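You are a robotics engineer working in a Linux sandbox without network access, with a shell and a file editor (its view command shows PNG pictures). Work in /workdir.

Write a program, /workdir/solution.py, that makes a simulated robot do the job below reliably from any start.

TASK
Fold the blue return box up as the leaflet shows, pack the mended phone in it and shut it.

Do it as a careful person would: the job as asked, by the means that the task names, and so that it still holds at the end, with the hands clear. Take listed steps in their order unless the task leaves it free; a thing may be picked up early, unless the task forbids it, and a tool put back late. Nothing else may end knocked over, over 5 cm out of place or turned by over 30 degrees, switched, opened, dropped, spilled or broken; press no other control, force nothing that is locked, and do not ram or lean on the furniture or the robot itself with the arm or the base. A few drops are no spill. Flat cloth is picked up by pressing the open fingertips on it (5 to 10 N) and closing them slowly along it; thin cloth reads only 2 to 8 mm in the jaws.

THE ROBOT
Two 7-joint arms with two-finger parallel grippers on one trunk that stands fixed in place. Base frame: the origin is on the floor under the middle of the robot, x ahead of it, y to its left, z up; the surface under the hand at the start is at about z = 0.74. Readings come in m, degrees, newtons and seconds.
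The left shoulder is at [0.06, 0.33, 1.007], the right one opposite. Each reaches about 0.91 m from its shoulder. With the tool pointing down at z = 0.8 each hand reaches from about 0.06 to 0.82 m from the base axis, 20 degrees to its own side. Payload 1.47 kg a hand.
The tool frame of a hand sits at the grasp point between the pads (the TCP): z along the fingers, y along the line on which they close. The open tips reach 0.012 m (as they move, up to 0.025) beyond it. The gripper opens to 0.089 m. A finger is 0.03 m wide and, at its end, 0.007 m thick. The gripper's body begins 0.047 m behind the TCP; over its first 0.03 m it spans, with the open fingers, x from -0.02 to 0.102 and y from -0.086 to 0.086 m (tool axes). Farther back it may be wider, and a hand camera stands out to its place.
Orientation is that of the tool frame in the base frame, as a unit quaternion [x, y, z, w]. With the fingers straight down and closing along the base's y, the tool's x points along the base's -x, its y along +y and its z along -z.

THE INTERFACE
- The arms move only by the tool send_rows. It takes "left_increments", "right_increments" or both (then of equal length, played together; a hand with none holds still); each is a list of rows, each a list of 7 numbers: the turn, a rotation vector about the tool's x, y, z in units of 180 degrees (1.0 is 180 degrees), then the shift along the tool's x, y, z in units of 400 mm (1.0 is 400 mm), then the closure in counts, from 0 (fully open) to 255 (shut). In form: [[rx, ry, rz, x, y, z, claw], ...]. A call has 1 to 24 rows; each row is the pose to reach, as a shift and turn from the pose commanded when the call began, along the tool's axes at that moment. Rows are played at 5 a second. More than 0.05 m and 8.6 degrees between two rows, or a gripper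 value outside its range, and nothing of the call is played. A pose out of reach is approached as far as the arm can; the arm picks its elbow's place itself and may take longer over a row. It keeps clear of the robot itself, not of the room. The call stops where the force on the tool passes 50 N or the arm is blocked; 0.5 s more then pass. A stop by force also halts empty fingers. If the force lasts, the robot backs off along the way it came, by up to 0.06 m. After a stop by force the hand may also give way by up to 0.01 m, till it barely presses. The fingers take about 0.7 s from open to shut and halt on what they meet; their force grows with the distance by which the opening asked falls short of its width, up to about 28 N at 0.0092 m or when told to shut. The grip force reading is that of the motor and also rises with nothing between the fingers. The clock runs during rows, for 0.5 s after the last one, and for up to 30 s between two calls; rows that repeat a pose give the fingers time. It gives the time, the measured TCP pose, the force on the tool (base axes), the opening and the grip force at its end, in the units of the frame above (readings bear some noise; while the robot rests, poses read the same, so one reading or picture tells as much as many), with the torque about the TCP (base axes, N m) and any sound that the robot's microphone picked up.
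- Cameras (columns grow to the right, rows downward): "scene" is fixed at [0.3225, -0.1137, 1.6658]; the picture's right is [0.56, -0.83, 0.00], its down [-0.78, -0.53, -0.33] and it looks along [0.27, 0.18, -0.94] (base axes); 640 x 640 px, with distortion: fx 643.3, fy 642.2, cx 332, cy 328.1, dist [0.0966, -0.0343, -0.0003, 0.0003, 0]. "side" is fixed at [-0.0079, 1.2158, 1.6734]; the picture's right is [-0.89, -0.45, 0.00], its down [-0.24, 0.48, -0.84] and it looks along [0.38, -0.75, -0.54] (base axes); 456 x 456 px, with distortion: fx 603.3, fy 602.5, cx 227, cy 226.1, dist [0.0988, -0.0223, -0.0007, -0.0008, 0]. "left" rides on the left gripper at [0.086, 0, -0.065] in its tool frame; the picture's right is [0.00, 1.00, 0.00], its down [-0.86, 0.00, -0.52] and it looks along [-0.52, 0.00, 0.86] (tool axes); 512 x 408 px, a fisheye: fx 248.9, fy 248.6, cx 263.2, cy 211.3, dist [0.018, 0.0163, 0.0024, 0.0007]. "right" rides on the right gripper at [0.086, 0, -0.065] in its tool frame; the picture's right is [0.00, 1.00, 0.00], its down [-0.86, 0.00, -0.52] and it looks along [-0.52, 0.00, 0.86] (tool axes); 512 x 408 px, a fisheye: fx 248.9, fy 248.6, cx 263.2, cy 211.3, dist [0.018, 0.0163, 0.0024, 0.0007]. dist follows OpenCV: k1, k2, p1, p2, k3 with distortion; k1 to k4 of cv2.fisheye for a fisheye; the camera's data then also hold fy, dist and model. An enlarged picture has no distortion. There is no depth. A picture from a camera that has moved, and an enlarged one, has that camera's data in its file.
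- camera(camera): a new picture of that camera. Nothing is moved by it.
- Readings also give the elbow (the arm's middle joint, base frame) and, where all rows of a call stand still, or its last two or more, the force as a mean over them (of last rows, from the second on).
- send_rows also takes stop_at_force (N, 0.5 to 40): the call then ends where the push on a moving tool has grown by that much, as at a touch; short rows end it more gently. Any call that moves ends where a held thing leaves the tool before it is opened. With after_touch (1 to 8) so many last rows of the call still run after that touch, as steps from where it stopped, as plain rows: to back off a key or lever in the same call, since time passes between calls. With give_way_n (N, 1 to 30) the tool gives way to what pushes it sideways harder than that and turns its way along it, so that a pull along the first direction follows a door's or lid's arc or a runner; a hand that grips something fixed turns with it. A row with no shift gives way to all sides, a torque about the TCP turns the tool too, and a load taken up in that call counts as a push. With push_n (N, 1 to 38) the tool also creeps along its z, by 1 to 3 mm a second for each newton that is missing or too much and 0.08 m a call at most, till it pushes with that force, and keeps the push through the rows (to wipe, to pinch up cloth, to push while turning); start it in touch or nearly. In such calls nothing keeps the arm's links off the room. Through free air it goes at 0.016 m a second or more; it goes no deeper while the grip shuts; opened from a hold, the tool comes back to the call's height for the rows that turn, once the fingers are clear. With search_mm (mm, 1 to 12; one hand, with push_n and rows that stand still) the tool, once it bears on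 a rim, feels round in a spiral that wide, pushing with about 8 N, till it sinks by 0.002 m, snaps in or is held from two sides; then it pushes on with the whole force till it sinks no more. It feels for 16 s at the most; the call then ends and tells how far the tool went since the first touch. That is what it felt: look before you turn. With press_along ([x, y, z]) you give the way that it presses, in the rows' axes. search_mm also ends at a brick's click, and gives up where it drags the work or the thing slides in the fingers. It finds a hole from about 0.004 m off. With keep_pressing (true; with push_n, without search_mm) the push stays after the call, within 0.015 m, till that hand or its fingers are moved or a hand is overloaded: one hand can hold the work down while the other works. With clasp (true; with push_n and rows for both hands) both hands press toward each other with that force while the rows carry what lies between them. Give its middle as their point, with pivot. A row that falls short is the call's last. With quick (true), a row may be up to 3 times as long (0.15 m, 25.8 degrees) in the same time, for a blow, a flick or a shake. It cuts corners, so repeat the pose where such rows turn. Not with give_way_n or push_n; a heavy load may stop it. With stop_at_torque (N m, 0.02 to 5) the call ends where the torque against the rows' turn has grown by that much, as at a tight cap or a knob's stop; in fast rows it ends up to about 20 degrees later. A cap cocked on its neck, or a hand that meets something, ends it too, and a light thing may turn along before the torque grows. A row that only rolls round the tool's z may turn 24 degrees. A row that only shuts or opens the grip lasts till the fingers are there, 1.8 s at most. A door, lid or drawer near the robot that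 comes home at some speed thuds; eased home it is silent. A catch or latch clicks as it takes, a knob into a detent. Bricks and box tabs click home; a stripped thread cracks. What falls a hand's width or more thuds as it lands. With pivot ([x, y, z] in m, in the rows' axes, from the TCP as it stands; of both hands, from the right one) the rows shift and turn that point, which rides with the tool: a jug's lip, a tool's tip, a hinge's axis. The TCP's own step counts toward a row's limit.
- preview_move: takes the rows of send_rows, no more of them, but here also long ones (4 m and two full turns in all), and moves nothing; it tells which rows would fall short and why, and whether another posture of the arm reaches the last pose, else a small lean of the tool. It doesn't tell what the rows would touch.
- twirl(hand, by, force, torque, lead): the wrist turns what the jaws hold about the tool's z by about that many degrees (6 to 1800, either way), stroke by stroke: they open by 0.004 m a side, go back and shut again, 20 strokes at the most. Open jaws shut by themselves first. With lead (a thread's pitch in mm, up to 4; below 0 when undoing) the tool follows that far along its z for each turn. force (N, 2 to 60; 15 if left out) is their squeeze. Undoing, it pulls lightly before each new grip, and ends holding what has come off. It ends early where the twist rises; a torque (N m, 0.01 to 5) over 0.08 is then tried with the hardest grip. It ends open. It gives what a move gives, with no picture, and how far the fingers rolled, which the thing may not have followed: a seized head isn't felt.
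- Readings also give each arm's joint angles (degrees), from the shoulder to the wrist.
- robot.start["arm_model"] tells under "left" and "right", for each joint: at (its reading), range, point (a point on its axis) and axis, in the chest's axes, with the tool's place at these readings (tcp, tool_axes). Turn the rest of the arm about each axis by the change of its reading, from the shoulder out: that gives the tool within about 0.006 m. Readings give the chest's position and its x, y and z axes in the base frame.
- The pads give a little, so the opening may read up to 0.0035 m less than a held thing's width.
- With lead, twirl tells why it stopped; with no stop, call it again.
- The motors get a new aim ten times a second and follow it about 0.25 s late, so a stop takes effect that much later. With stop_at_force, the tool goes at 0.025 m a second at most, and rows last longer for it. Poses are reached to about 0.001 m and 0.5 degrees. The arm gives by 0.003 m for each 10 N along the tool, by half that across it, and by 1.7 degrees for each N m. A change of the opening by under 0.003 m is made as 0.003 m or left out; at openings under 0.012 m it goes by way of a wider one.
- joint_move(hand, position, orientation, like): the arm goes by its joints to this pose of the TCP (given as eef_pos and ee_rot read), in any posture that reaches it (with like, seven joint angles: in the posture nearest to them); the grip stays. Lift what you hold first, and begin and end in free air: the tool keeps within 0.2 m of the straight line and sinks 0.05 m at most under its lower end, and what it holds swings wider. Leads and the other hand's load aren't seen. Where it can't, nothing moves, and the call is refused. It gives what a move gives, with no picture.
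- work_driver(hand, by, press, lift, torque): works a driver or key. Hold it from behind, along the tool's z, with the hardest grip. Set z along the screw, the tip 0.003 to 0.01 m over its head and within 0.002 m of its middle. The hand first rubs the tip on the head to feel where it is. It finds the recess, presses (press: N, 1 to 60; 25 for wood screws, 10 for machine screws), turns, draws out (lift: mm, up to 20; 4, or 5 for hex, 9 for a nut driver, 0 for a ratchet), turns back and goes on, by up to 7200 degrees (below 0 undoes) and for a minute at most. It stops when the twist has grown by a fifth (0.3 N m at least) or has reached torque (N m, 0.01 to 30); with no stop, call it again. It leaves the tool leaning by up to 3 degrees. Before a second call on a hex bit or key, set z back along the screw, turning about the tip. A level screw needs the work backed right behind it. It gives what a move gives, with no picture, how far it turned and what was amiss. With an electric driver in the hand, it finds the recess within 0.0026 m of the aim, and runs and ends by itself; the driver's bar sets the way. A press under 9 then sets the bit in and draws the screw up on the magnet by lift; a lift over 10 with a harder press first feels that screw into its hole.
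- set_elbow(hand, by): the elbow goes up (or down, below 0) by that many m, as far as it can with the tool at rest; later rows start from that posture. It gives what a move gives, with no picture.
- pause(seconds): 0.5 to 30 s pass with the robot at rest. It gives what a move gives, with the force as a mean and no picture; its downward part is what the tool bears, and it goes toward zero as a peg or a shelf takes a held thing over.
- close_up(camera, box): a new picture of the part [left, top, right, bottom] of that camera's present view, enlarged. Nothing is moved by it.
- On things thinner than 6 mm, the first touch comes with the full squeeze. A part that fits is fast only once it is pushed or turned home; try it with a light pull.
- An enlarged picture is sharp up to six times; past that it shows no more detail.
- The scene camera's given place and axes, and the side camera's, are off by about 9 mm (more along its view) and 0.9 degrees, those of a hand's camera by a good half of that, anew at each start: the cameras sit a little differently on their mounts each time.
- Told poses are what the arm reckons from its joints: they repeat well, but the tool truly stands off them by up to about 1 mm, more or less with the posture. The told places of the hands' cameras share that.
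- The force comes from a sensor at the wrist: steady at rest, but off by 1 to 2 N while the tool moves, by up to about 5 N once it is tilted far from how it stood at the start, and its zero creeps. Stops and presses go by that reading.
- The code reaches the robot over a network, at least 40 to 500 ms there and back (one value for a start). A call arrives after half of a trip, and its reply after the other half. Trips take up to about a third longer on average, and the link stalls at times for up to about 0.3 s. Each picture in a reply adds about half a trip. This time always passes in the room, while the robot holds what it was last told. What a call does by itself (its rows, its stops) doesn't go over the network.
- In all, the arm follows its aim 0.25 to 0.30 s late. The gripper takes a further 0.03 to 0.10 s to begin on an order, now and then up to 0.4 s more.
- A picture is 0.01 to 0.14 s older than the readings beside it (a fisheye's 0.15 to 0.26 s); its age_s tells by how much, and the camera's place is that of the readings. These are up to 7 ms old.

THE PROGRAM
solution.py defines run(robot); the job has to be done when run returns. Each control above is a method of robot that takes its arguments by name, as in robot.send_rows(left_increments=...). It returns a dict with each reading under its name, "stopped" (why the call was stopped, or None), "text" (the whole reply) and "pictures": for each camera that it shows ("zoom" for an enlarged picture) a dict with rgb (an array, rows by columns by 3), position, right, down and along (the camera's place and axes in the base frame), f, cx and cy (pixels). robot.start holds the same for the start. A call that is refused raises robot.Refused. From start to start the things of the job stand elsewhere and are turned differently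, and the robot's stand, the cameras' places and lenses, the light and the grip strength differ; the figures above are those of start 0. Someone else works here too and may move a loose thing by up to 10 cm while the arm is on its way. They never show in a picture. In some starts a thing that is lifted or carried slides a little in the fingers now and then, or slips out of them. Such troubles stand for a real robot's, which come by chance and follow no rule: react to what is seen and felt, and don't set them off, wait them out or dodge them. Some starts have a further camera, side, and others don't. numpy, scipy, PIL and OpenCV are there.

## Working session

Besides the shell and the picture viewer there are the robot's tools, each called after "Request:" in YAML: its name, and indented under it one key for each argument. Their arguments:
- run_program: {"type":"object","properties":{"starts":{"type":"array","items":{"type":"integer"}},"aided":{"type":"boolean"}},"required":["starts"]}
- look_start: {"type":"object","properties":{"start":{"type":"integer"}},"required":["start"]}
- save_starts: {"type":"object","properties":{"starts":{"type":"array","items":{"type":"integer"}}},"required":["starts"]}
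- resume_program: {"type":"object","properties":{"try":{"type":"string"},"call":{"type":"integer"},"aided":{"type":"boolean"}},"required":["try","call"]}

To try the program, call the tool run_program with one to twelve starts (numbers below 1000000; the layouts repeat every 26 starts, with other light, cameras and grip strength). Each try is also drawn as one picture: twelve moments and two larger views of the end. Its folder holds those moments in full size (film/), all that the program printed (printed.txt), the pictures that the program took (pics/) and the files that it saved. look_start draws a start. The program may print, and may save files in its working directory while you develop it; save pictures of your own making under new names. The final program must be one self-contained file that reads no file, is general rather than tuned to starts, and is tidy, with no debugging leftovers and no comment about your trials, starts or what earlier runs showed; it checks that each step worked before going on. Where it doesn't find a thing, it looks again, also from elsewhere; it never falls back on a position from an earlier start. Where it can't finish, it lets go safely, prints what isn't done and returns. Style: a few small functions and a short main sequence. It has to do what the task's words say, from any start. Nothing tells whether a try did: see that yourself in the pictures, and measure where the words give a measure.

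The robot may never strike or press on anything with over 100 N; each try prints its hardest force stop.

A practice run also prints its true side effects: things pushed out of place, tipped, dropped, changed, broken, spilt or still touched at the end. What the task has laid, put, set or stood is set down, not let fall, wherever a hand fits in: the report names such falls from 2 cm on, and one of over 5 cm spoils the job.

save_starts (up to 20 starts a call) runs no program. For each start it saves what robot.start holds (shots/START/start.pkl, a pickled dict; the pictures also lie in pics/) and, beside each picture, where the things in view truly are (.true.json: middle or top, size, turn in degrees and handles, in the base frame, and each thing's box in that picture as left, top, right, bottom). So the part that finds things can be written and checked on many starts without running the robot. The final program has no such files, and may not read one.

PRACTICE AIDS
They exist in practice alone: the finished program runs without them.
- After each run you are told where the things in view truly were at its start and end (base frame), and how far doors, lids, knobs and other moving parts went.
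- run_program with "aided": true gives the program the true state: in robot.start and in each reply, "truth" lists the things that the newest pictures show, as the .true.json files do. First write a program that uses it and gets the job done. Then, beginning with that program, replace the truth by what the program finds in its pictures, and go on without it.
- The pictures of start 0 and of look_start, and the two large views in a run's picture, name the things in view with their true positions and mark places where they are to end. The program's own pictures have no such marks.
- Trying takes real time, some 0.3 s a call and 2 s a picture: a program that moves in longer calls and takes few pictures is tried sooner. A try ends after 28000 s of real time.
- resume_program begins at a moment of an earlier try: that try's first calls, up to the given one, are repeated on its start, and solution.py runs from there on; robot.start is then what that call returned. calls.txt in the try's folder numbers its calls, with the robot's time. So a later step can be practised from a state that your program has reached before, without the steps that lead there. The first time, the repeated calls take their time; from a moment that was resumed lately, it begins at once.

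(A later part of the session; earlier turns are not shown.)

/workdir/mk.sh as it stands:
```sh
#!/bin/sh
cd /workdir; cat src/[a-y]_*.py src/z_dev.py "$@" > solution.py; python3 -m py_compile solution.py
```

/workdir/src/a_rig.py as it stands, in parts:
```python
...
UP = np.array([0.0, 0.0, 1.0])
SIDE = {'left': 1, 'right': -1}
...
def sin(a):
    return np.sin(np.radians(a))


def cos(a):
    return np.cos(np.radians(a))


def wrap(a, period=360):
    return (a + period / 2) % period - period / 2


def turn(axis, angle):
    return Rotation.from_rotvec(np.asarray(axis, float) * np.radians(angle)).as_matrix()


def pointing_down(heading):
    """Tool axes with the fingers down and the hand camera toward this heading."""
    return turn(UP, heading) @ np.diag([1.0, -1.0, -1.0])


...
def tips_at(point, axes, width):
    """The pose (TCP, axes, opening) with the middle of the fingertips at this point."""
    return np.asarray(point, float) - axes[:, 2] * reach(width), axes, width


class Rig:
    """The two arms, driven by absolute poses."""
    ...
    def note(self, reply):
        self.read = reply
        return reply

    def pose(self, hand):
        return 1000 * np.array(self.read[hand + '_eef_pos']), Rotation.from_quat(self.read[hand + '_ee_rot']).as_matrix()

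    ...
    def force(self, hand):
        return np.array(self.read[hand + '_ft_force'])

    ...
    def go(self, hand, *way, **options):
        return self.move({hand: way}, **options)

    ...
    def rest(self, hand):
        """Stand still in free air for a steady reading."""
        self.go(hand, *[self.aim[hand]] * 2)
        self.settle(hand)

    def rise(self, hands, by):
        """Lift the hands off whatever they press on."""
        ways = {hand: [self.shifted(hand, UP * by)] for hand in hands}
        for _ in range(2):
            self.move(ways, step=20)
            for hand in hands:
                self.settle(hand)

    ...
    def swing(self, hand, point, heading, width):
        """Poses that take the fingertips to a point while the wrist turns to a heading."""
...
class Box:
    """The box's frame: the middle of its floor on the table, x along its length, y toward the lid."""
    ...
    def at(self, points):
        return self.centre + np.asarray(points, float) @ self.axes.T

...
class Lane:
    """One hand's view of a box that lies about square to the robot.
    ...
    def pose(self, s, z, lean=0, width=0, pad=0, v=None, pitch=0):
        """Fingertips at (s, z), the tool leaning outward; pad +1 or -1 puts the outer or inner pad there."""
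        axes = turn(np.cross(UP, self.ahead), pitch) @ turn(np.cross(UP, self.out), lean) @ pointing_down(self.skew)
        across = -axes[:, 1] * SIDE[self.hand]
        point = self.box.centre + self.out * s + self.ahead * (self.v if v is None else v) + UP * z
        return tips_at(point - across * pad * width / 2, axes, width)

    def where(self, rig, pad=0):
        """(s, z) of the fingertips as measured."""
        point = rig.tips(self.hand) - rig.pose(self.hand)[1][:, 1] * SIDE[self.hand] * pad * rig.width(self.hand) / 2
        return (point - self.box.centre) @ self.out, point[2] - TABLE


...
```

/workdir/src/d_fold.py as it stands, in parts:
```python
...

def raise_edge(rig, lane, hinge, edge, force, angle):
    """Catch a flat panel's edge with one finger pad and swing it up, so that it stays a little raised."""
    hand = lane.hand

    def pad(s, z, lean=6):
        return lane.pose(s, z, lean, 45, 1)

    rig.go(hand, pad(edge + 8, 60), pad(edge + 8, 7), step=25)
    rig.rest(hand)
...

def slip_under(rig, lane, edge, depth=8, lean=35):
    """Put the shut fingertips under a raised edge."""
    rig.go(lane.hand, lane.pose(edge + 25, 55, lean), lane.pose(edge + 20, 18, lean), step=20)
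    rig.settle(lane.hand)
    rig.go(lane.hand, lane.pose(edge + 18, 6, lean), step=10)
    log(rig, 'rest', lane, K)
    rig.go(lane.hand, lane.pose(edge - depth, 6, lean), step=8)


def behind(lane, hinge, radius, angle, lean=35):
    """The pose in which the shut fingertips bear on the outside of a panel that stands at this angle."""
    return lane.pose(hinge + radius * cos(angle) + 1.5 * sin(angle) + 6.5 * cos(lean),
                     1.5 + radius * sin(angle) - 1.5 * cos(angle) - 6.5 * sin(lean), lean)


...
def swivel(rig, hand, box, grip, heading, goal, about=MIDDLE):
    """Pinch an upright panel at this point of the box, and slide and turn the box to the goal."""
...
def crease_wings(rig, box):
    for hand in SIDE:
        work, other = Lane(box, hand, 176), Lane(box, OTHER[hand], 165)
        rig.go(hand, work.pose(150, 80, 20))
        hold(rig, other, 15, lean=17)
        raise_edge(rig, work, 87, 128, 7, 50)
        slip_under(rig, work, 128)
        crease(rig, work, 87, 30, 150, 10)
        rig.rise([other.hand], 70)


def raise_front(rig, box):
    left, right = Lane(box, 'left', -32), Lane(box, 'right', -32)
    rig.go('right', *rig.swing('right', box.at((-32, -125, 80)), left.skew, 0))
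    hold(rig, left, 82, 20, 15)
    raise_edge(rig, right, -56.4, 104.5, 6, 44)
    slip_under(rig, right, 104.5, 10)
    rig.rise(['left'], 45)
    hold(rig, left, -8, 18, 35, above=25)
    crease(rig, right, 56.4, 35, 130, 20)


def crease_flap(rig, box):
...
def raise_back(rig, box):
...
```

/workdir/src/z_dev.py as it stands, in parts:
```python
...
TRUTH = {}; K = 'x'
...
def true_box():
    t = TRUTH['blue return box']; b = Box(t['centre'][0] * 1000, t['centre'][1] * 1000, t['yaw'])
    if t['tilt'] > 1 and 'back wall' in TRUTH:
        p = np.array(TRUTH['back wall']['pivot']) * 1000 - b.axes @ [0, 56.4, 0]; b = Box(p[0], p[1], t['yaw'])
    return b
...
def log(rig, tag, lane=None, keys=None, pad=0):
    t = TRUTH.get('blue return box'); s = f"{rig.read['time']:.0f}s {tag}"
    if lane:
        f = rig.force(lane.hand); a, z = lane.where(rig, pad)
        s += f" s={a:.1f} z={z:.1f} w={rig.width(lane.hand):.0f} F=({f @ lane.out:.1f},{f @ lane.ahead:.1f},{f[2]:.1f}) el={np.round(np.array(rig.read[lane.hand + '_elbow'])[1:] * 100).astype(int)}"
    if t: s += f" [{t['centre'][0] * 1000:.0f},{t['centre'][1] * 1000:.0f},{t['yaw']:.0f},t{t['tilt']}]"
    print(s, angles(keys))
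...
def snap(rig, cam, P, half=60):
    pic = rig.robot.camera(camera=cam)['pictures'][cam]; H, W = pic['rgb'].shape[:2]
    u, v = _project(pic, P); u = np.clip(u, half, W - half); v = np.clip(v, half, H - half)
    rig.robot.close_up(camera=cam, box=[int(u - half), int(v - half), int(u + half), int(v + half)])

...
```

View /workdir/dev/ortho.png

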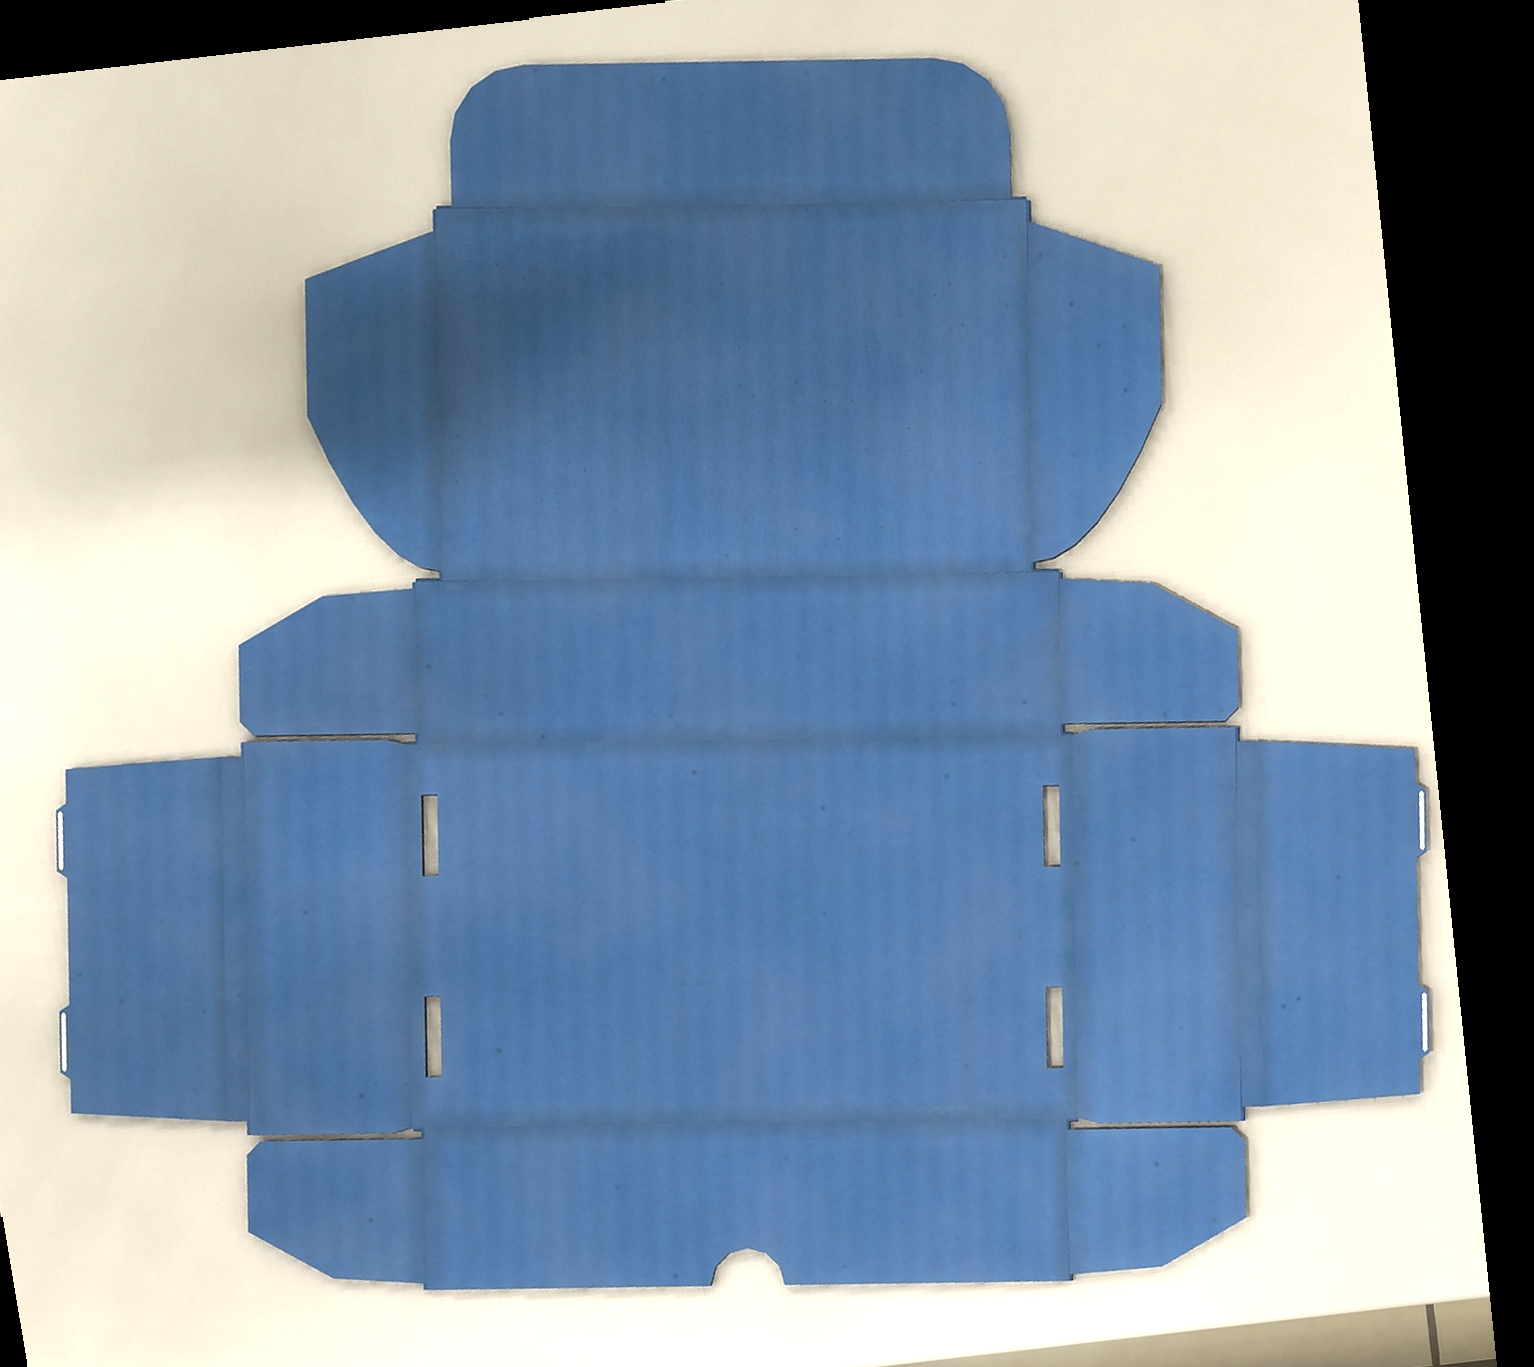

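```bash
cd /workdir && grep -v "table\|edge" runs/030_start6/printed.txt | cut -c1-170 | tail -32; sed -n 55,90p runs/030_start6/calls.txt | tr '\n' ';'; cat dev/ik.py
```

```text
62s hold s=15.4 z=3.0 w=0 F=(0.7,-0.4,17.9) el=[ 34 119] [456,102,-96,t0] llw=88 rlw=0
75s lifted s=113.8 z=31.1 w=46 F=(4.8,-0.7,1.9) el=[-26 121] [456,103,-96,t0] llw=88 rlw=49
80s rest s=146.9 z=6.8 w=0 F=(0.3,0.3,0.3) el=[-30 120] [456,103,-96,t0] llw=88 rlw=20
84s over s=68.0 z=15.1 w=0 F=(1.3,1.3,2.6) el=[-26 119] [456,102,-96,t0] llw=88 rlw=150
98s off s=142.5 z=75.2 w=0 F=(-0.2,-0.0,0.1) el=[-29 123] [456,102,-96,t0] llw=88 rlw=89
106s pinched 2.8 [453,103,-96,t0] llw=90 rlw=89
114s swivelled [492,44,0,t0] llw=88 rlw=89
122s hold s=83.6 z=2.8 w=0 F=(0.1,-1.5,22.2) el=[ 29 128] [492,44,0,t0] fw=-0 bw=0 l=0 tf=0
136s lifted s=58.6 z=113.0 w=46 F=(5.4,0.1,2.8) el=[-29 129] [492,60,0,t42] fw=5 bw=42 l=1 tf=0
141s rest s=122.6 z=6.7 w=0 F=(0.2,0.0,0.1) el=[-30 127] [492,45,0,t10] fw=1 bw=10 l=1 tf=0
151s hold s=-6.0 z=5.4 w=0 F=(-0.2,1.4,13.7) el=[ 29 126] [489,49,0,t1] fw=30 bw=14 l=-0 tf=0
154s over s=39.8 z=28.8 w=0 F=(4.5,-2.2,3.4) el=[-28 126] [489,50,0,t0] fw=118 bw=13 l=-0 tf=0
177s off s=119.7 z=80.2 w=0 F=(0.4,-0.2,0.2) el=[-30 129] [489,50,0,t0] fw=70 bw=13 l=-0 tf=0
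188s hold s=5.4 z=2.5 w=0 F=(0.0,-1.2,11.3) el=[-22 124] [486,51,0,t0] fw=70 bw=14 l=-0 tf=0
191s rest s=278.0 z=5.9 w=0 F=(0.5,0.1,0.0) el=[ 37 127] [486,51,0,t0] fw=70 bw=14 l=-0 tf=0
203s hold s=-159.2 z=5.8 w=0 F=(-1.1,1.5,15.1) el=[-21 118] [486,50,0,t14] fw=70 bw=13 l=3 tf=27
206s over s=198.1 z=25.9 w=0 F=(3.3,0.4,4.8) el=[ 34 128] [485,49,0,t14] fw=70 bw=13 l=0 tf=123
208s off s=273.5 z=78.4 w=0 F=(0.6,0.3,0.1) el=[ 35 129] [485,49,0,t14] fw=70 bw=13 l=0 tf=61
219s hold s=14.3 z=2.5 w=0 F=(2.4,-2.1,16.2) el=[-22 124] [485,46,0,t0] fw=70 bw=14 l=0 tf=60
222s rest s=231.3 z=6.1 w=0 F=(0.3,0.4,0.4) el=[ 35 127] [485,46,0,t0] fw=70 bw=14 l=0 tf=60
228s lid up s=85.1 z=120.9 w=0 F=(2.0,0.7,-0.8) el=[ 32 130] [486,42,0,t0] fw=70 bw=73 l=10 tf=61
230s off s=209.9 z=70.5 w=0 F=(1.0,0.6,-0.3) el=[ 35 128] [486,42,0,t0] fw=70 bw=31 l=1 tf=60
236s brace s=79.9 z=36.4 w=0 F=(23.6,-2.8,23.9) el=[-32 125] [495,53,1,t0] fw=44 bw=37 l=4 tf=76
238s squeeze 60 s=93.6 z=52.1 w=0 F=(0.9,0.5,0.2) el=[ 33 127] [493,64,-2,t23] fw=52 bw=34 l=20 tf=61
239s squeeze 75 s=78.6 z=59.1 w=0 F=(1.2,0.2,0.4) el=[ 33 128] [493,62,-2,t28] fw=57 bw=35 l=20 tf=61
240s squeeze 90 s=62.1 z=61.6 w=0 F=(1.3,0.5,0.7) el=[ 33 128] [494,57,-3,t37] fw=65 bw=34 l=19 tf=61
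242s squeeze 105 s=48.7 z=62.7 w=0 F=(6.7,-0.3,5.5) el=[ 32 128] [495,51,-3,t43] fw=68 bw=33 l=19 tf=61
243s squeeze 118 s=38.2 z=60.9 w=0 F=(3.6,1.4,0.9) el=[ 32 127] [497,46,-4,t46] fw=70 bw=33 l=19 tf=61
244s squeeze 130 s=19.6 z=48.0 w=0 F=(1.2,0.4,0.3) el=[ 32 127] [497,11,10,t29] fw=68 bw=37 l=19 tf=61
244s brace s=64.8 z=28.0 w=0 F=(0.8,0.1,0.6) el=[-32 124] [497,11,10,t29] fw=68 bw=37 l=19 tf=61
271s off s=200.4 z=150.1 w=0 F=(0.1,0.0,0.2) el=[ 33 130] [495,-4,10,t0] fw=56 bw=29 l=18 tf=61
271s end [495,-4,10,t0] bw=29 fw=56 l=18 lbe=0 lfe=-0 liw=-0 llw=87 low=0 lwt=-0 rbe=0 rfe=0 riw=-0 rlw=89 row=0 rwt=0 tf=61
55 128.4 s send_rows;56 129.7 s send_rows;57 131.0 s send_rows;58 135.8 s send_rows;59 137.9 s send_rows;60 139.8 s send_rows;61 140.8 s send_rows;62 142.3 s send_rows;63 143.6 s send_rows;64 144.4 s send_rows;65 146.1 s send_rows;66 148.3 s send_rows;67 150.8 s send_rows;68 153.7 s send_rows;69 174.3 s pause;70 176.9 s send_rows;71 178.4 s send_rows;72 179.3 s send_rows;73 181.9 s send_rows;74 183.8 s send_rows;75 186.0 s send_rows;76 188.5 s send_rows;77 190.2 s send_rows;78 191.2 s send_rows;79 192.7 s send_rows;80 194.3 s send_rows;81 195.4 s send_rows;82 197.2 s send_rows;83 198.4 s send_rows;84 200.7 s send_rows;85 203.2 s send_rows;86 205.8 s send_rows;87 208.5 s send_rows;88 210.2 s send_rows;89 211.0 s send_rows;90 213.0 s send_rows;import pickle,sys
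exec(open('/workdir/src/a_rig.py').read())
np.set_printoptions(suppress=True,precision=1,linewidth=160)
def fk(m,q):
    R=np.eye(3); t=np.zeros(3); P=[];A=[]
    for a,p,d in zip(m['axis'],1000*np.array(m['point']),np.array(q)-m['at']):
        P.append(R@p+t); A.append(R@a); r=turn(a,d); t=t+R@(p-r@p); R=R@r
    o=np.array([0,0,1007.]); return R@(1000*np.array(m['tcp']))+t+o,R@np.array(m['tool_axes']).T,np.array(P)+o,np.array(A)
def ik(m,q,p,R,n=20):
    q=np.array(q,float)
    for i in range(n):
        t,r,P,A=fk(m,q); J=np.vstack([np.cross(A,t-P).T/1000,A.T])
        e=np.r_[(p-t)/1000,Rotation.from_matrix(R@r.T).as_rotvec()]
        if np.abs(e).max()<1e-5: break
        q+=np.degrees(J.T@np.linalg.solve(J@J.T+1e-5*np.eye(6),e))
    return q
if __name__=='__main__':
    s=pickle.load(open('/workdir/shots/6/start.pkl','rb'))
    class Rb: start=s
    rig=Rig(Rb); m=s['arm_model']['right']; q=m['at']; print(fk(m,q)[2][3],s['right_elbow'],fk(m,q)[1],q)
    R=Lane(Box(486,11,-32),'right',-32)
    for tag,way in (('ready -32 130',[R.pose(121,92,9,30)]),('caught -25 128',[R.pose(104,1,9,30,1)]),('lifted -30 130',[R.pose(54,118,36,30,1)]),('away -33 130',[R.pose(100,125,35,30,1)]),('free -40 129',[R.pose(118,85,35)]),('push -38 124',[R.pose(92,18,35)]),('press -33 122',[R.pose(25,3,35)]),('off -24 129',[R.pose(150,139,0)])):
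        for p,r,w in rig.steps('right',way,10,3): q=ik(m,q,p,r)
        rig.aim['right']=way[-1]; print(tag,fk(m,q)[2][3],q)
```

```bash
cd /workdir && python3 - <<'EOF'
s=open('src/d_fold.py').read()
a=s.index("def raise_edge"); b=s.index("def slip_under")
s=s[:a]+'''def raise_edge(rig, lane, hinge, edge, force, arc):
    """Catch a flat panel's edge with one finger pad and swing it up, so that it stays a little raised.

    The arc gives angles, how much tighter it is there, and the tool's lean."""
    hand = lane.hand

    def pad(s, z, lean=6):
        return lane.pose(s, z, lean, 45, 1)

    rig.go(hand, pad(edge + 8, 60), pad(edge + 8, 7), step=25)
    rig.rest(hand)
    zero, z = rig.force(hand), -1
    for _ in range(6):
        rig.go(hand, *[pad(edge + 8, z)] * 3, step=4)
        excess = (rig.force(hand) - zero)[2] - 3
        log(rig, f'table {z:.1f}', lane, K, 1)
        if abs(excess) < 1.5:
            break
        z += excess / 2
    s = edge - force / 2
    for _ in range(6):
        rig.go(hand, *[pad(s, z)] * 3, step=3)
        felt = rig.force(hand) - zero
        missing = force + 0.3 * felt[2] - felt @ lane.out
        log(rig, f'edge {s:.1f}', lane, K, 1)
        if missing < 1:
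            break
        s -= min(missing * 0.7, 3.5)
    z, way = lane.where(rig, 1)[1], []
    for a in np.linspace(0, arc[0][-1], 21):
        tighter, lean = np.interp(a, arc[0], arc[1]), np.interp(a, arc[0], arc[2])
        way.append(pad(hinge + (s - hinge - tighter) * cos(a), z + (edge - hinge - tighter) * sin(a), lean))
    rig.go(hand, *way, step=10)
    log(rig, 'lifted', lane, K, 1)
    s, z = lane.where(rig, 1)
    rig.go(hand, pad(s + 20, z + 12, 30), lane.pose(edge + 25, max(z + 12, 50), 35), step=15)


'''+s[b:]
s=s.replace("raise_edge(rig, work, 87, 128, 7, 50)","raise_edge(rig, work, 87, 128, 7, ((0, 25, 50), (0, 0.5, 4), (6, 17, 29)))")
s=s.replace("raise_edge(rig, right, -56.4, 104.5, 6, 44)","raise_edge(rig, right, -56.4, 104.5, 6, ((0, 25, 44), (0, 0.5, 3), (6, 17, 26)))")
open('src/d_fold.py','w').write(s)
EOF
cat > dev/w3.py <<'EOF'
def run(robot):
    global K
    rig = Rig(robot); K = 'fw lfe rfe low row'
    right = Lane(true_box(), 'right', -32)
    rig.go('right', *[behind(right, 56.4, 35, a) for a in np.linspace(35, 120, 10)], step=10); log(rig, 'over', right, K)
    for a in (135, 145, 152, 160, 168):
        rig.go('right', behind(right, 56.4, 36, a), step=5); log(rig, f'over {a}', right, K)
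        if TRUTH['front wall']['now'] > 146: break
    rig.note(rig.robot.pause(seconds=12)); log(rig, 'held', right, K)
    rig.go('right', behind(right, 56.4, 35, 125), behind(right, 56.4, 35, 95), right.pose(56.4 + 56, 35, 35), right.pose(120, 80, 30), step=15); log(rig, 'off', right, K)
    K = 'fw bw l tf'
    crease_flap(rig, true_box())
    raise_back(rig, true_box())
    box = true_box()
    swivel(rig, 'right', box, np.array([-35, -62, 18]), wrap(box.yaw, 90), Box(480, 45, 90), np.zeros(3))
    box = true_box(); rig.go('right', *rig.swing('right', box.at((-160, -20, 130)), 0, 0))
    log(rig, 'turned')
EOF
./mk.sh dev/w3.py
```

```text
(no output)
```

Request:
resume_program:
  try: "030_start6"
  call: 67
  aided: true

```text
start 6: the program ran to its end; ended at 274 s after 52 calls; force stops 0; side effects: none; picture: runs/040_start6/film.png
truly, at the start (base frame, m): blue return box middle [0.458, 0.104, 0.741], turned -96.0 degrees; mended phone middle [0.56, -0.242, 0.748], turned 41.0 degrees; blue return box inside top [0.462, 0.104, 0.743], turned -96.0 degrees; blue return box left inner wall middle [0.475, 0.28, 0.741], turned to 0.0 degrees (shut 90.0, open 0.0); blue return box left wall top middle [0.473, 0.253, 0.741], turned to 0.0 degrees (shut 90.0, open 0.0); blue return box left outer wall middle [0.47, 0.226, 0.741], turned to 0.0 degrees (shut 90.0, open 0.0); blue return box left back ear middle [0.548, 0.215, 0.741], turned to 0.0 degrees (shut 90.0, open 0.0); blue return box right inner wall middle [0.44, -0.072, 0.741], turned to 0.0 degrees (shut 90.0, open 0.0); blue return box left front ear middle [0.391, 0.231, 0.741], turned to -0.0 degrees (shut 90.0, open 0.0); blue return box left lid wing middle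 [0.629, 0.192, 0.741], turned to 0.0 degrees (shut 90.0, open 0.0); blue return box right wall top middle [0.443, -0.045, 0.741], turned to 0.0 degrees (shut 90.0, open 0.0); blue return box right outer wall middle [0.445, -0.018, 0.741], turned to 0.0 degrees (shut 90.0, open 0.0); blue return box back wall middle [0.538, 0.096, 0.741], turned to -0.0 degrees (shut 90.0, open 0.0); blue return box right front ear middle [0.367, -0.007, 0.741], turned to -0.0 degrees (shut 90.0, open 0.0); blue return box right back ear middle [0.525, -0.022, 0.741], turned to 0.0 degrees (shut 90.0, open 0.0); blue return box front wall middle [0.378, 0.112, 0.741], turned to 0.0 degrees (shut 90.0, open 0.0)
truly, at the end (base frame, m): blue return box middle [0.486, 0.046, 0.741], turned 90.0 degrees; mended phone middle [0.56, -0.242, 0.748], turned 41.0 degrees; blue return box inside top [0.482, 0.046, 0.743], turned 90.0 degrees; blue return box left lid wing middle [0.392, -0.042, 0.842], turned to 87.5 degrees (shut 90.0, open 0.0); blue return box left front ear middle [0.553, -0.071, 0.764], turned to -26.1 degrees (shut 90.0, open 0.0); blue return box left wall top middle [0.485, -0.104, 0.742], turned to -0.0 degrees (shut 90.0, open 0.0); blue return box left inner wall middle [0.485, -0.131, 0.742], turned to -0.0 degrees (shut 90.0, open 0.0); blue return box left outer wall middle [0.485, -0.077, 0.742], turned to 0.5 degrees (shut 90.0, open 0.0); blue return box right inner wall middle [0.486, 0.222, 0.742], turned to -0.0 degrees (shut 90.0, open 0.0); blue return box left back ear middle [0.42, -0.074, 0.762], turned to 0.4 degrees (shut 90.0, open 0.0); blue return box right wall top middle [0.486, 0.196, 0.742], turned to 0.0 degrees (shut 90.0, open 0.0);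 blue return box right lid wing middle [0.392, 0.133, 0.842], turned to 89.1 degrees (shut 90.0, open 0.0); blue return box right back ear middle [0.42, 0.165, 0.762], turned to 0.2 degrees (shut 90.0, open 0.0); blue return box right outer wall middle [0.486, 0.168, 0.742], turned to 0.2 degrees (shut 90.0, open 0.0); blue return box right front ear middle [0.553, 0.162, 0.764], turned to -26.1 degrees (shut 90.0, open 0.0); blue return box front wall middle [0.542, 0.046, 0.765], turned to 89.9 degrees (shut 90.0, open 0.0)
truly, parts that move: blue return box left inner wall turns from 90 (shut) to 0 (open) degrees: 0 at the start, 0 to 0 on the way, -0 at the end; blue return box left wall top turns from 90 (shut) to 0 (open) degrees: 0 at the start, 0 to 0 on the way, -0 at the end; blue return box left outer wall turns from 90 (shut) to 0 (open) degrees: 0 at the start, 0 to 1.7 on the way, 0.5 at the end; blue return box left back ear turns from 90 (shut) to 0 (open) degrees: 0 at the start, 0 to 0.4 on the way, 0.4 at the end; blue return box right inner wall turns from 90 (shut) to 0 (open) degrees: 0 at the start, 0 to 0 on the way, -0 at the end; blue return box left front ear turns from 90 (shut) to 0 (open) degrees: -0 at the start, -49.4 to -0 on the way, -26.1 at the end; blue return box left lid wing turns from 90 (shut) to 0 (open) degrees: 0 at the start, 0 to 147.7 on the way, 87.5 at the end; blue return box right wall top turns from 90 (shut) to 0 (open) degrees: 0 at the start, 0 to 0 on the way, 0 at the end
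,-2.3,3.3) el=[-27 126] [488,50,0,t0] fw=135 lfe=-2 rfe=-2 low=0 row=0
157s over 152 s=33.3 z=22.6 w=0 F=(9.4,-4.3,8.4) el=[-27 126] [488,50,0,t0] fw=139 lfe=-8 rfe=-8 low=0 row=0
158s over 160 s=31.1 z=20.6 w=0 F=(11.5,-6.0,13.7) el=[-27 126] [488,50,0,t0] fw=144 lfe=-20 rfe=-20 low=0 row=0
159s over 168 s=29.8 z=18.6 w=0 F=(13.4,-8.0,19.2) el=[-27 125] [489,50,0,t0] fw=148 lfe=-33 rfe=-33 low=0 row=0
171s held s=28.0 z=17.3 w=0 F=(9.8,-5.9,15.2) el=[-27 125] [489,51,0,t0] fw=152 lfe=-49 rfe=-49 low=0 row=0
174s off s=120.5 z=81.2 w=0 F=(0.4,-0.3,0.2) el=[-30 129] [489,51,0,t0] fw=91 lfe=-26 rfe=-26 low=0 row=0
187s hold s=6.2 z=2.6 w=0 F=(1.3,-1.5,11.0) el=[-22 124] [487,52,0,t0] fw=91 bw=14 l=-0 tf=0
190s rest s=278.5 z=5.9 w=0 F=(0.4,0.2,0.2) el=[ 37 127] [487,52,0,t0] fw=91 bw=14 l=-0 tf=0
202s hold s=-159.5 z=6.0 w=0 F=(-0.9,0.8,14.6) el=[-21 118] [486,51,0,t14] fw=91 bw=13 l=2 tf=28
205s over s=198.9 z=26.0 w=0 F=(3.3,0.0,3.9) el=[ 34 128] [486,50,0,t14] fw=91 bw=14 l=0 tf=121
207s off s=274.8 z=78.5 w=0 F=(0.8,0.4,-0.3) el=[ 35 129] [486,50,0,t14] fw=91 bw=14 l=0 tf=60
219s hold s=15.3 z=3.3 w=0 F=(0.4,-1.9,18.7) el=[-24 124] [484,46,0,t0] fw=90 bw=14 l=0 tf=60
222s under s=205.2 z=20.4 w=0 F=(0.7,0.2,0.4) el=[ 38 124] [484,46,0,t0] fw=90 bw=14 l=0 tf=60
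223s lid up s=193.1 z=57.0 w=0 F=(0.9,0.9,-0.3) el=[ 37 126] [484,46,0,t0] fw=90 bw=26 l=4 tf=60
225s lid up s=148.3 z=98.0 w=0 F=(2.8,0.8,0.0) el=[ 35 128] [484,46,0,t0] fw=90 bw=45 l=10 tf=60
227s lid up s=66.5 z=107.5 w=0 F=(2.0,1.0,1.2) el=[ 32 129] [484,46,0,t0] fw=90 bw=83 l=8 tf=60
229s down s=65.2 z=39.2 w=0 F=(3.6,0.7,1.6) el=[ 33 127] [484,46,0,t0] fw=90 bw=85 l=2 tf=60
230s push 100 s=57.3 z=37.5 w=0 F=(5.0,-0.4,3.5) el=[ 32 127] [484,46,0,t0] fw=90 bw=95 l=2 tf=60
231s push 110 s=51.6 z=36.3 w=0 F=(6.3,-1.0,4.2) el=[ 32 127] [484,46,0,t0] fw=90 bw=102 l=-2 tf=59
232s push 120 s=46.9 z=34.5 w=0 F=(9.6,-2.8,6.6) el=[ 32 127] [484,46,0,t0] fw=89 bw=109 l=-10 tf=52
232s push 130 s=41.0 z=32.1 w=0 F=(10.0,-2.6,11.1) el=[ 32 127] [484,46,0,t0] fw=89 bw=119 l=-20 tf=41
232s holder s=15.5 z=3.4 w=0 F=(1.6,-1.9,18.8) el=[-25 124] [484,46,0,t0] fw=89 bw=119 l=-20 tf=41
258s off s=240.0 z=120.5 w=0 F=(0.1,0.5,0.1) el=[ 33 130] [485,45,0,t0] fw=90 bw=68 l=-8 tf=46
264s pinched 2.8 [483,40,0,t0] fw=90 bw=67 l=-8 tf=46
271s swivelled [486,46,90,t0] fw=90 bw=65 l=-8 tf=46
274s turned [486,46,90,t0] bw=65 fw=90 l=-8 lbe=0 lfe=-26 liw=-0 llw=88 low=0 lwt=-0 rbe=0 rfe=-26 riw=-0 rlw=89 row=0 rwt=0 tf=46
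```

```bash
cd /workdir && python3 - <<'EOF'
s=open('src/a_rig.py').read()
s=s.replace('''    def where(self, rig, pad=0):''','''    def crosswise(self, s, z, lean, width, v):
        """Like pose, with the jaws closing along v and the hand camera outward."""
        axes = turn(np.cross(UP, self.out), lean) @ pointing_down(self.skew + 90 * SIDE[self.hand])
        return tips_at(self.box.centre + self.out * s + self.ahead * v + UP * z, axes, width)

    def where(self, rig, pad=0):''')
open('src/a_rig.py','w').write(s)
EOF
cat > src/e_sides.py <<'EOF'


def clamp_back(rig, lane):
    """Pinch the end of the back wall, which stands it upright, and press the box on the table."""
    hand = lane.hand
    rig.go(hand, *rig.swing(hand, lane.crosswise(190, 110, 0, 0, -62)[0], lane.skew + 90 * SIDE[hand], 50))
    rig.go(hand, lane.crosswise(130, 80, 32, 50, -62), lane.crosswise(88, 16, 32, 50, -62), step=20)
    log(rig, 'astride', lane, K)
    rig.go(hand, lane.crosswise(88, 16, 32, 0, -56.4), gape=8)
    rig.go(hand, *[lane.crosswise(88, 12, 32, 0, -56.4)] * 3, step=3)
    log(rig, 'clamped', lane, K)


def fold_ear(rig, lane, end, angle=150):
    """Sweep an ear in well past square; end is +1 for the front wall's ear and -1 for the back wall's."""
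    def pose(s, inward, z=12):
        return lane.pose(s, z, 40, v=end * (56.4 - inward))

    rig.go(lane.hand, pose(175, -55, 70), pose(150, -55, 25), pose(123, -50), step=25)
    rig.go(lane.hand, *[pose(*p) for p in ((123, -5), (120, 10), (113, 25), (101, 38), (85, 40), (76, 38))], step=10)
    log(rig, 'ear', lane, K)
    for p in ((68, 36), (62, 34)):
        rig.go(lane.hand, pose(*p), step=6)
        log(rig, 'ear', lane, K)
    rig.note(rig.robot.pause(seconds=6))
    rig.go(lane.hand, pose(80, 45), pose(110, 48), pose(145, 48, 20), pose(175, 45, 70), step=20)
    log(rig, 'off', lane, K)


def roll_pose(lane, wall, fold, radius, lean, width, pitch=0):
    """The pose in which the inner fingertip bears on the inner wall, for these angles of the outer wall and the fold."""
    point = np.array([98.3, 1.5])
    for length, angle in ((47.9, wall), (7, wall + fold / 2), (radius, wall + fold)):
        point = point + length * np.array([cos(angle), sin(angle)])
    slope = wall + fold
    lead = 1.5 + 6.5 * max(sin(slope + lean), 0) + 15 * sin(pitch) * max(-cos(slope), 0)
    return lane.pose(point[0] + lead * sin(slope), point[1] - lead * cos(slope), lean, width, -1, pitch=pitch)
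EOF
cat > dev/w4.py <<'EOF'
def run(robot):
    global K
    rig = Rig(robot); K = 'fw bw l lfe lbe low lwt liw'
    box = true_box()
    clamp_back(rig, Lane(box, 'left'))
    rig.robot.camera(camera='side')
    W = Lane(true_box(), 'right')
    fold_ear(rig, W, 1); fold_ear(rig, W, -1)
    W = Lane(true_box(), 'right')
    raise_edge(rig, W, 98.3, 201.5, 5, ((0, 14, 25, 35, 50, 60), (0, 2.5, 6, 12, 18, 20), (6, 12, 25, 35, 35, 32)))
    log(rig, 'raised', W, K)
EOF
./mk.sh dev/w4.py; tail -1 runs/040_start6/calls.txt
```

```text
119 274.1 s send_rows
```

Request:
resume_program:
  try: "040_start6"
  call: 119
  aided: true

```text
start 6: the program ran to its end; ended at 342 s after 25 calls; force stops 0; side effects: return box back is still touched; return box right back ear is still touched; picture: runs/041_start6/film.png
truly, at the start (base frame, m): blue return box middle [0.458, 0.104, 0.741], turned -96.0 degrees; mended phone middle [0.56, -0.242, 0.748], turned 41.0 degrees; blue return box inside top [0.462, 0.104, 0.743], turned -96.0 degrees; blue return box left inner wall middle [0.475, 0.28, 0.741], turned to 0.0 degrees (shut 90.0, open 0.0); blue return box left wall top middle [0.473, 0.253, 0.741], turned to 0.0 degrees (shut 90.0, open 0.0); blue return box left outer wall middle [0.47, 0.226, 0.741], turned to 0.0 degrees (shut 90.0, open 0.0); blue return box left back ear middle [0.548, 0.215, 0.741], turned to 0.0 degrees (shut 90.0, open 0.0); blue return box right inner wall middle [0.44, -0.072, 0.741], turned to 0.0 degrees (shut 90.0, open 0.0); blue return box left front ear middle [0.391, 0.231, 0.741], turned to -0.0 degrees (shut 90.0, open 0.0); blue return box left lid wing middle [0.629, 0.192, 0.741], turned to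 0.0 degrees (shut 90.0, open 0.0); blue return box right wall top middle [0.443, -0.045, 0.741], turned to 0.0 degrees (shut 90.0, open 0.0); blue return box right outer wall middle [0.445, -0.018, 0.741], turned to 0.0 degrees (shut 90.0, open 0.0); blue return box back wall middle [0.538, 0.096, 0.741], turned to -0.0 degrees (shut 90.0, open 0.0); blue return box right front ear middle [0.367, -0.007, 0.741], turned to -0.0 degrees (shut 90.0, open 0.0); blue return box right back ear middle [0.525, -0.022, 0.741], turned to 0.0 degrees (shut 90.0, open 0.0); blue return box front wall middle [0.378, 0.112, 0.741], turned to 0.0 degrees (shut 90.0, open 0.0)
truly, at the end (base frame, m): blue return box middle [0.484, 0.047, 0.742], turned 90.0 degrees; mended phone middle [0.56, -0.242, 0.748], turned 41.0 degrees; blue return box inside top [0.48, 0.047, 0.743], turned 90.0 degrees; blue return box right outer wall middle [0.485, 0.17, 0.742], turned to 0.4 degrees (shut 90.0, open 0.0); blue return box right lid wing middle [0.437, 0.135, 0.848], turned to 89.1 degrees (shut 90.0, open 0.0); blue return box right wall top middle [0.485, 0.197, 0.742], turned to -0.0 degrees (shut 90.0, open 0.0); blue return box right inner wall middle [0.485, 0.224, 0.742], turned to -0.0 degrees (shut 90.0, open 0.0); blue return box back wall middle [0.428, 0.047, 0.766], turned to 90.0 degrees (shut 90.0, open 0.0); blue return box left inner wall middle [0.484, -0.124, 0.763], turned to -0.0 degrees (shut 90.0, open 0.0); blue return box lid middle [0.42, 0.048, 0.844], turned to -8.6 degrees (shut 90.0, open 0.0); blue return box right front ear middle [0.554, 0.164, 0.763], turned to -26.0 degrees (shut 90.0, open 0.0); blue return box left wall top middle [0.484, -0.102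, 0.748], turned to 27.1 degrees (shut 90.0, open 0.0); blue return box front wall middle [0.543, 0.047, 0.765], turned to 85.3 degrees (shut 90.0, open 0.0); blue return box left outer wall middle [0.484, -0.075, 0.744], turned to 5.5 degrees (shut 90.0, open 0.0); blue return box left lid wing middle [0.436, -0.04, 0.848], turned to 87.7 degrees (shut 90.0, open 0.0); blue return box left front ear middle [0.519, -0.055, 0.766], turned to 73.6 degrees (shut 90.0, open 0.0)
truly, parts that move: blue return box left inner wall turns from 90 (shut) to 0 (open) degrees: 0 at the start, 0 to 12.7 on the way, -0 at the end; blue return box left wall top turns from 90 (shut) to 0 (open) degrees: 0 at the start, 0 to 60.3 on the way, 27.1 at the end; blue return box left outer wall turns from 90 (shut) to 0 (open) degrees: 0 at the start, 0 to 24.5 on the way, 5.5 at the end; blue return box left back ear turns from 90 (shut) to 0 (open) degrees: 0 at the start, 0 to 151 on the way, 89.2 at the end; blue return box right inner wall turns from 90 (shut) to 0 (open) degrees: 0 at the start, 0 to 0 on the way, -0 at the end; blue return box left front ear turns from 90 (shut) to 0 (open) degrees: -0 at the start, -49.4 to 153.8 on the way, 73.6 at the end; blue return box left lid wing turns from 90 (shut) to 0 (open) degrees: 0 at the start, 0 to 114.5 on the way, 87.7 at the end; blue return box right wall top turns from 90 (shut) to 0 (open) degrees: 0 at the start, 0 to 0 on the way, -0 at the end
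280s astride s=88.8 z=15.8 w=50 F=(0.5,0.4,0.3) el=[ 31 129] [486,46,90,t0] fw=90 bw=65 l=-8 lfe=-26 lbe=0 low=0 lwt=-0 liw=-0
290s clamped s=88.7 z=11.9 w=3 F=(-0.2,1.2,2.6) el=[ 31 128] [485,47,90,t0] fw=90 bw=90 l=-8 lfe=-26 lbe=0 low=0 lwt=-0 liw=-0
297s ear s=75.5 z=12.0 w=0 F=(0.6,-0.8,0.8) el=[-32 124] [485,48,90,t0] fw=89 bw=90 l=-8 lfe=138 lbe=0 low=0 lwt=-0 liw=-0
298s ear s=67.4 z=11.7 w=0 F=(0.8,-0.8,0.8) el=[-31 124] [485,48,90,t0] fw=88 bw=90 l=-8 lfe=148 lbe=0 low=0 lwt=-0 liw=-0
299s ear s=61.9 z=12.2 w=0 F=(0.2,-1.2,0.8) el=[-31 123] [485,48,90,t0] fw=87 bw=90 l=-8 lfe=154 lbe=0 low=0 lwt=-0 liw=-0
308s off s=174.2 z=70.1 w=0 F=(0.1,-0.3,0.4) el=[-34 128] [485,47,90,t0] fw=86 bw=90 l=-8 lfe=91 lbe=0 low=0 lwt=-0 liw=-0
314s ear s=75.7 z=12.0 w=0 F=(1.3,-0.1,1.1) el=[-31 125] [485,48,90,t0] fw=86 bw=90 l=-8 lfe=91 lbe=136 low=0 lwt=-0 liw=-0
315s ear s=67.8 z=12.3 w=0 F=(1.3,0.0,-0.1) el=[-31 125] [484,47,90,t0] fw=86 bw=90 l=-8 lfe=91 lbe=145 low=0 lwt=-0 liw=-0
316s ear s=62.2 z=12.1 w=0 F=(1.7,0.3,-0.1) el=[-31 125] [484,47,90,t0] fw=86 bw=90 l=-8 lfe=91 lbe=151 low=0 lwt=-0 liw=-0
326s off s=175.2 z=70.0 w=0 F=(0.1,-0.5,0.3) el=[-33 129] [484,47,90,t0] fw=86 bw=90 l=-9 lfe=73 lbe=89 low=0 lwt=-0 liw=-0
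330s table -1.0 s=208.6 z=0.6 w=45 F=(-0.7,-0.9,2.7) el=[-30 127] [484,47,90,t0] fw=86 bw=90 l=-9 lfe=73 lbe=89 low=0 lwt=-0 liw=-0
332s edge 199.0 s=199.8 z=1.0 w=45 F=(1.8,-0.7,3.6) el=[-29 127] [484,47,90,t0] fw=86 bw=90 l=-9 lfe=73 lbe=89 low=0 lwt=-0 liw=-0
334s edge 196.1 s=199.5 z=0.7 w=46 F=(4.7,-0.8,4.3) el=[-29 127] [484,47,90,t0] fw=86 bw=90 l=-9 lfe=73 lbe=89 low=0 lwt=-0 liw=-0
335s edge 195.2 s=199.0 z=0.7 w=46 F=(5.5,0.4,3.7) el=[-29 127] [484,48,90,t0] fw=86 bw=90 l=-9 lfe=73 lbe=89 low=0 lwt=-0 liw=-0
340s lifted s=136.8 z=72.6 w=45 F=(1.7,-0.1,0.6) el=[-32 128] [484,48,90,t0] fw=86 bw=90 l=-9 lfe=73 lbe=89 low=24 lwt=60 liw=13
342s raised s=226.3 z=85.0 w=0 F=(-0.2,-0.5,0.3) el=[-34 129] [484,47,90,t0] fw=85 bw=90 l=-9 lfe=73 lbe=89 low=6 lwt=27 liw=-0
```

```bash
cd /workdir && cat > dev/w5.py <<'EOF'
def run(robot):
    global K
    rig = Rig(robot); K = 'fw bw l lfe lbe low lwt liw'
    W = Lane(true_box(), 'right', 3); R = 35; PI = 15
    rig.go('right', W.pose(225, 30, 35), W.pose(210, 18, 35), step=20)
    rig.go('right', *[roll_pose(W, *p) for p in ((0, 20, 32, 35, 0), (10, 25, 32, 35, 0), (25, 35, 32, 35, 0, 5), (45, 45, 32, 35, 24, 10), (65, 50, 32, 30, 48, PI))], step=12, gape=5); log(rig, 'up', W, K, -1)
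    for p in ((80, 52, R, 20, 62), (84, 64, R, 15, 62), (82, 80, R, 10, 62), (78, 96, R, 10, 62), (76, 112, R, 5, 62), (76, 128, R, 5, 62), (78, 142, R, 0, 62), (80, 153, R, 0, 55), (84, 162, R, 0, 45)):
        rig.go('right', roll_pose(W, *p, PI), step=8, gape=5); log(rig, f'roll {p[:2]}', W, K, -1)
        if rig.force('right')[2] > 22: break
    snap(rig, 'right', W.box.at((-90, 0, 30)), 110)
    if rig.force('right')[2] < 22:
        for w in (30, 20, 12):
            rig.go('right', *[W.pose(95, 17, 0, w, pitch=PI)] * 2, step=5, gape=5); log(rig, f'pinch {w}', W, K)
        rig.go('right', *[W.pose(95, 17, 0, 0, pitch=PI)] * 3); log(rig, f'pinch 0', W, K)
        snap(rig, 'right', W.box.at((-90, 0, 30)), 110)
        rig.go('right', W.pose(95, 17, 0, 40, pitch=PI)); log(rig, f'open', W, K)
    rig.rise(['right'], 70); log(rig, f'free', W, K)
    snap(rig, 'right', W.box.at((-90, 0, 30)), 110)
EOF
./mk.sh dev/w5.py; tail -1 runs/041_start6/calls.txt
```

```text
144 342.2 s send_rows
```

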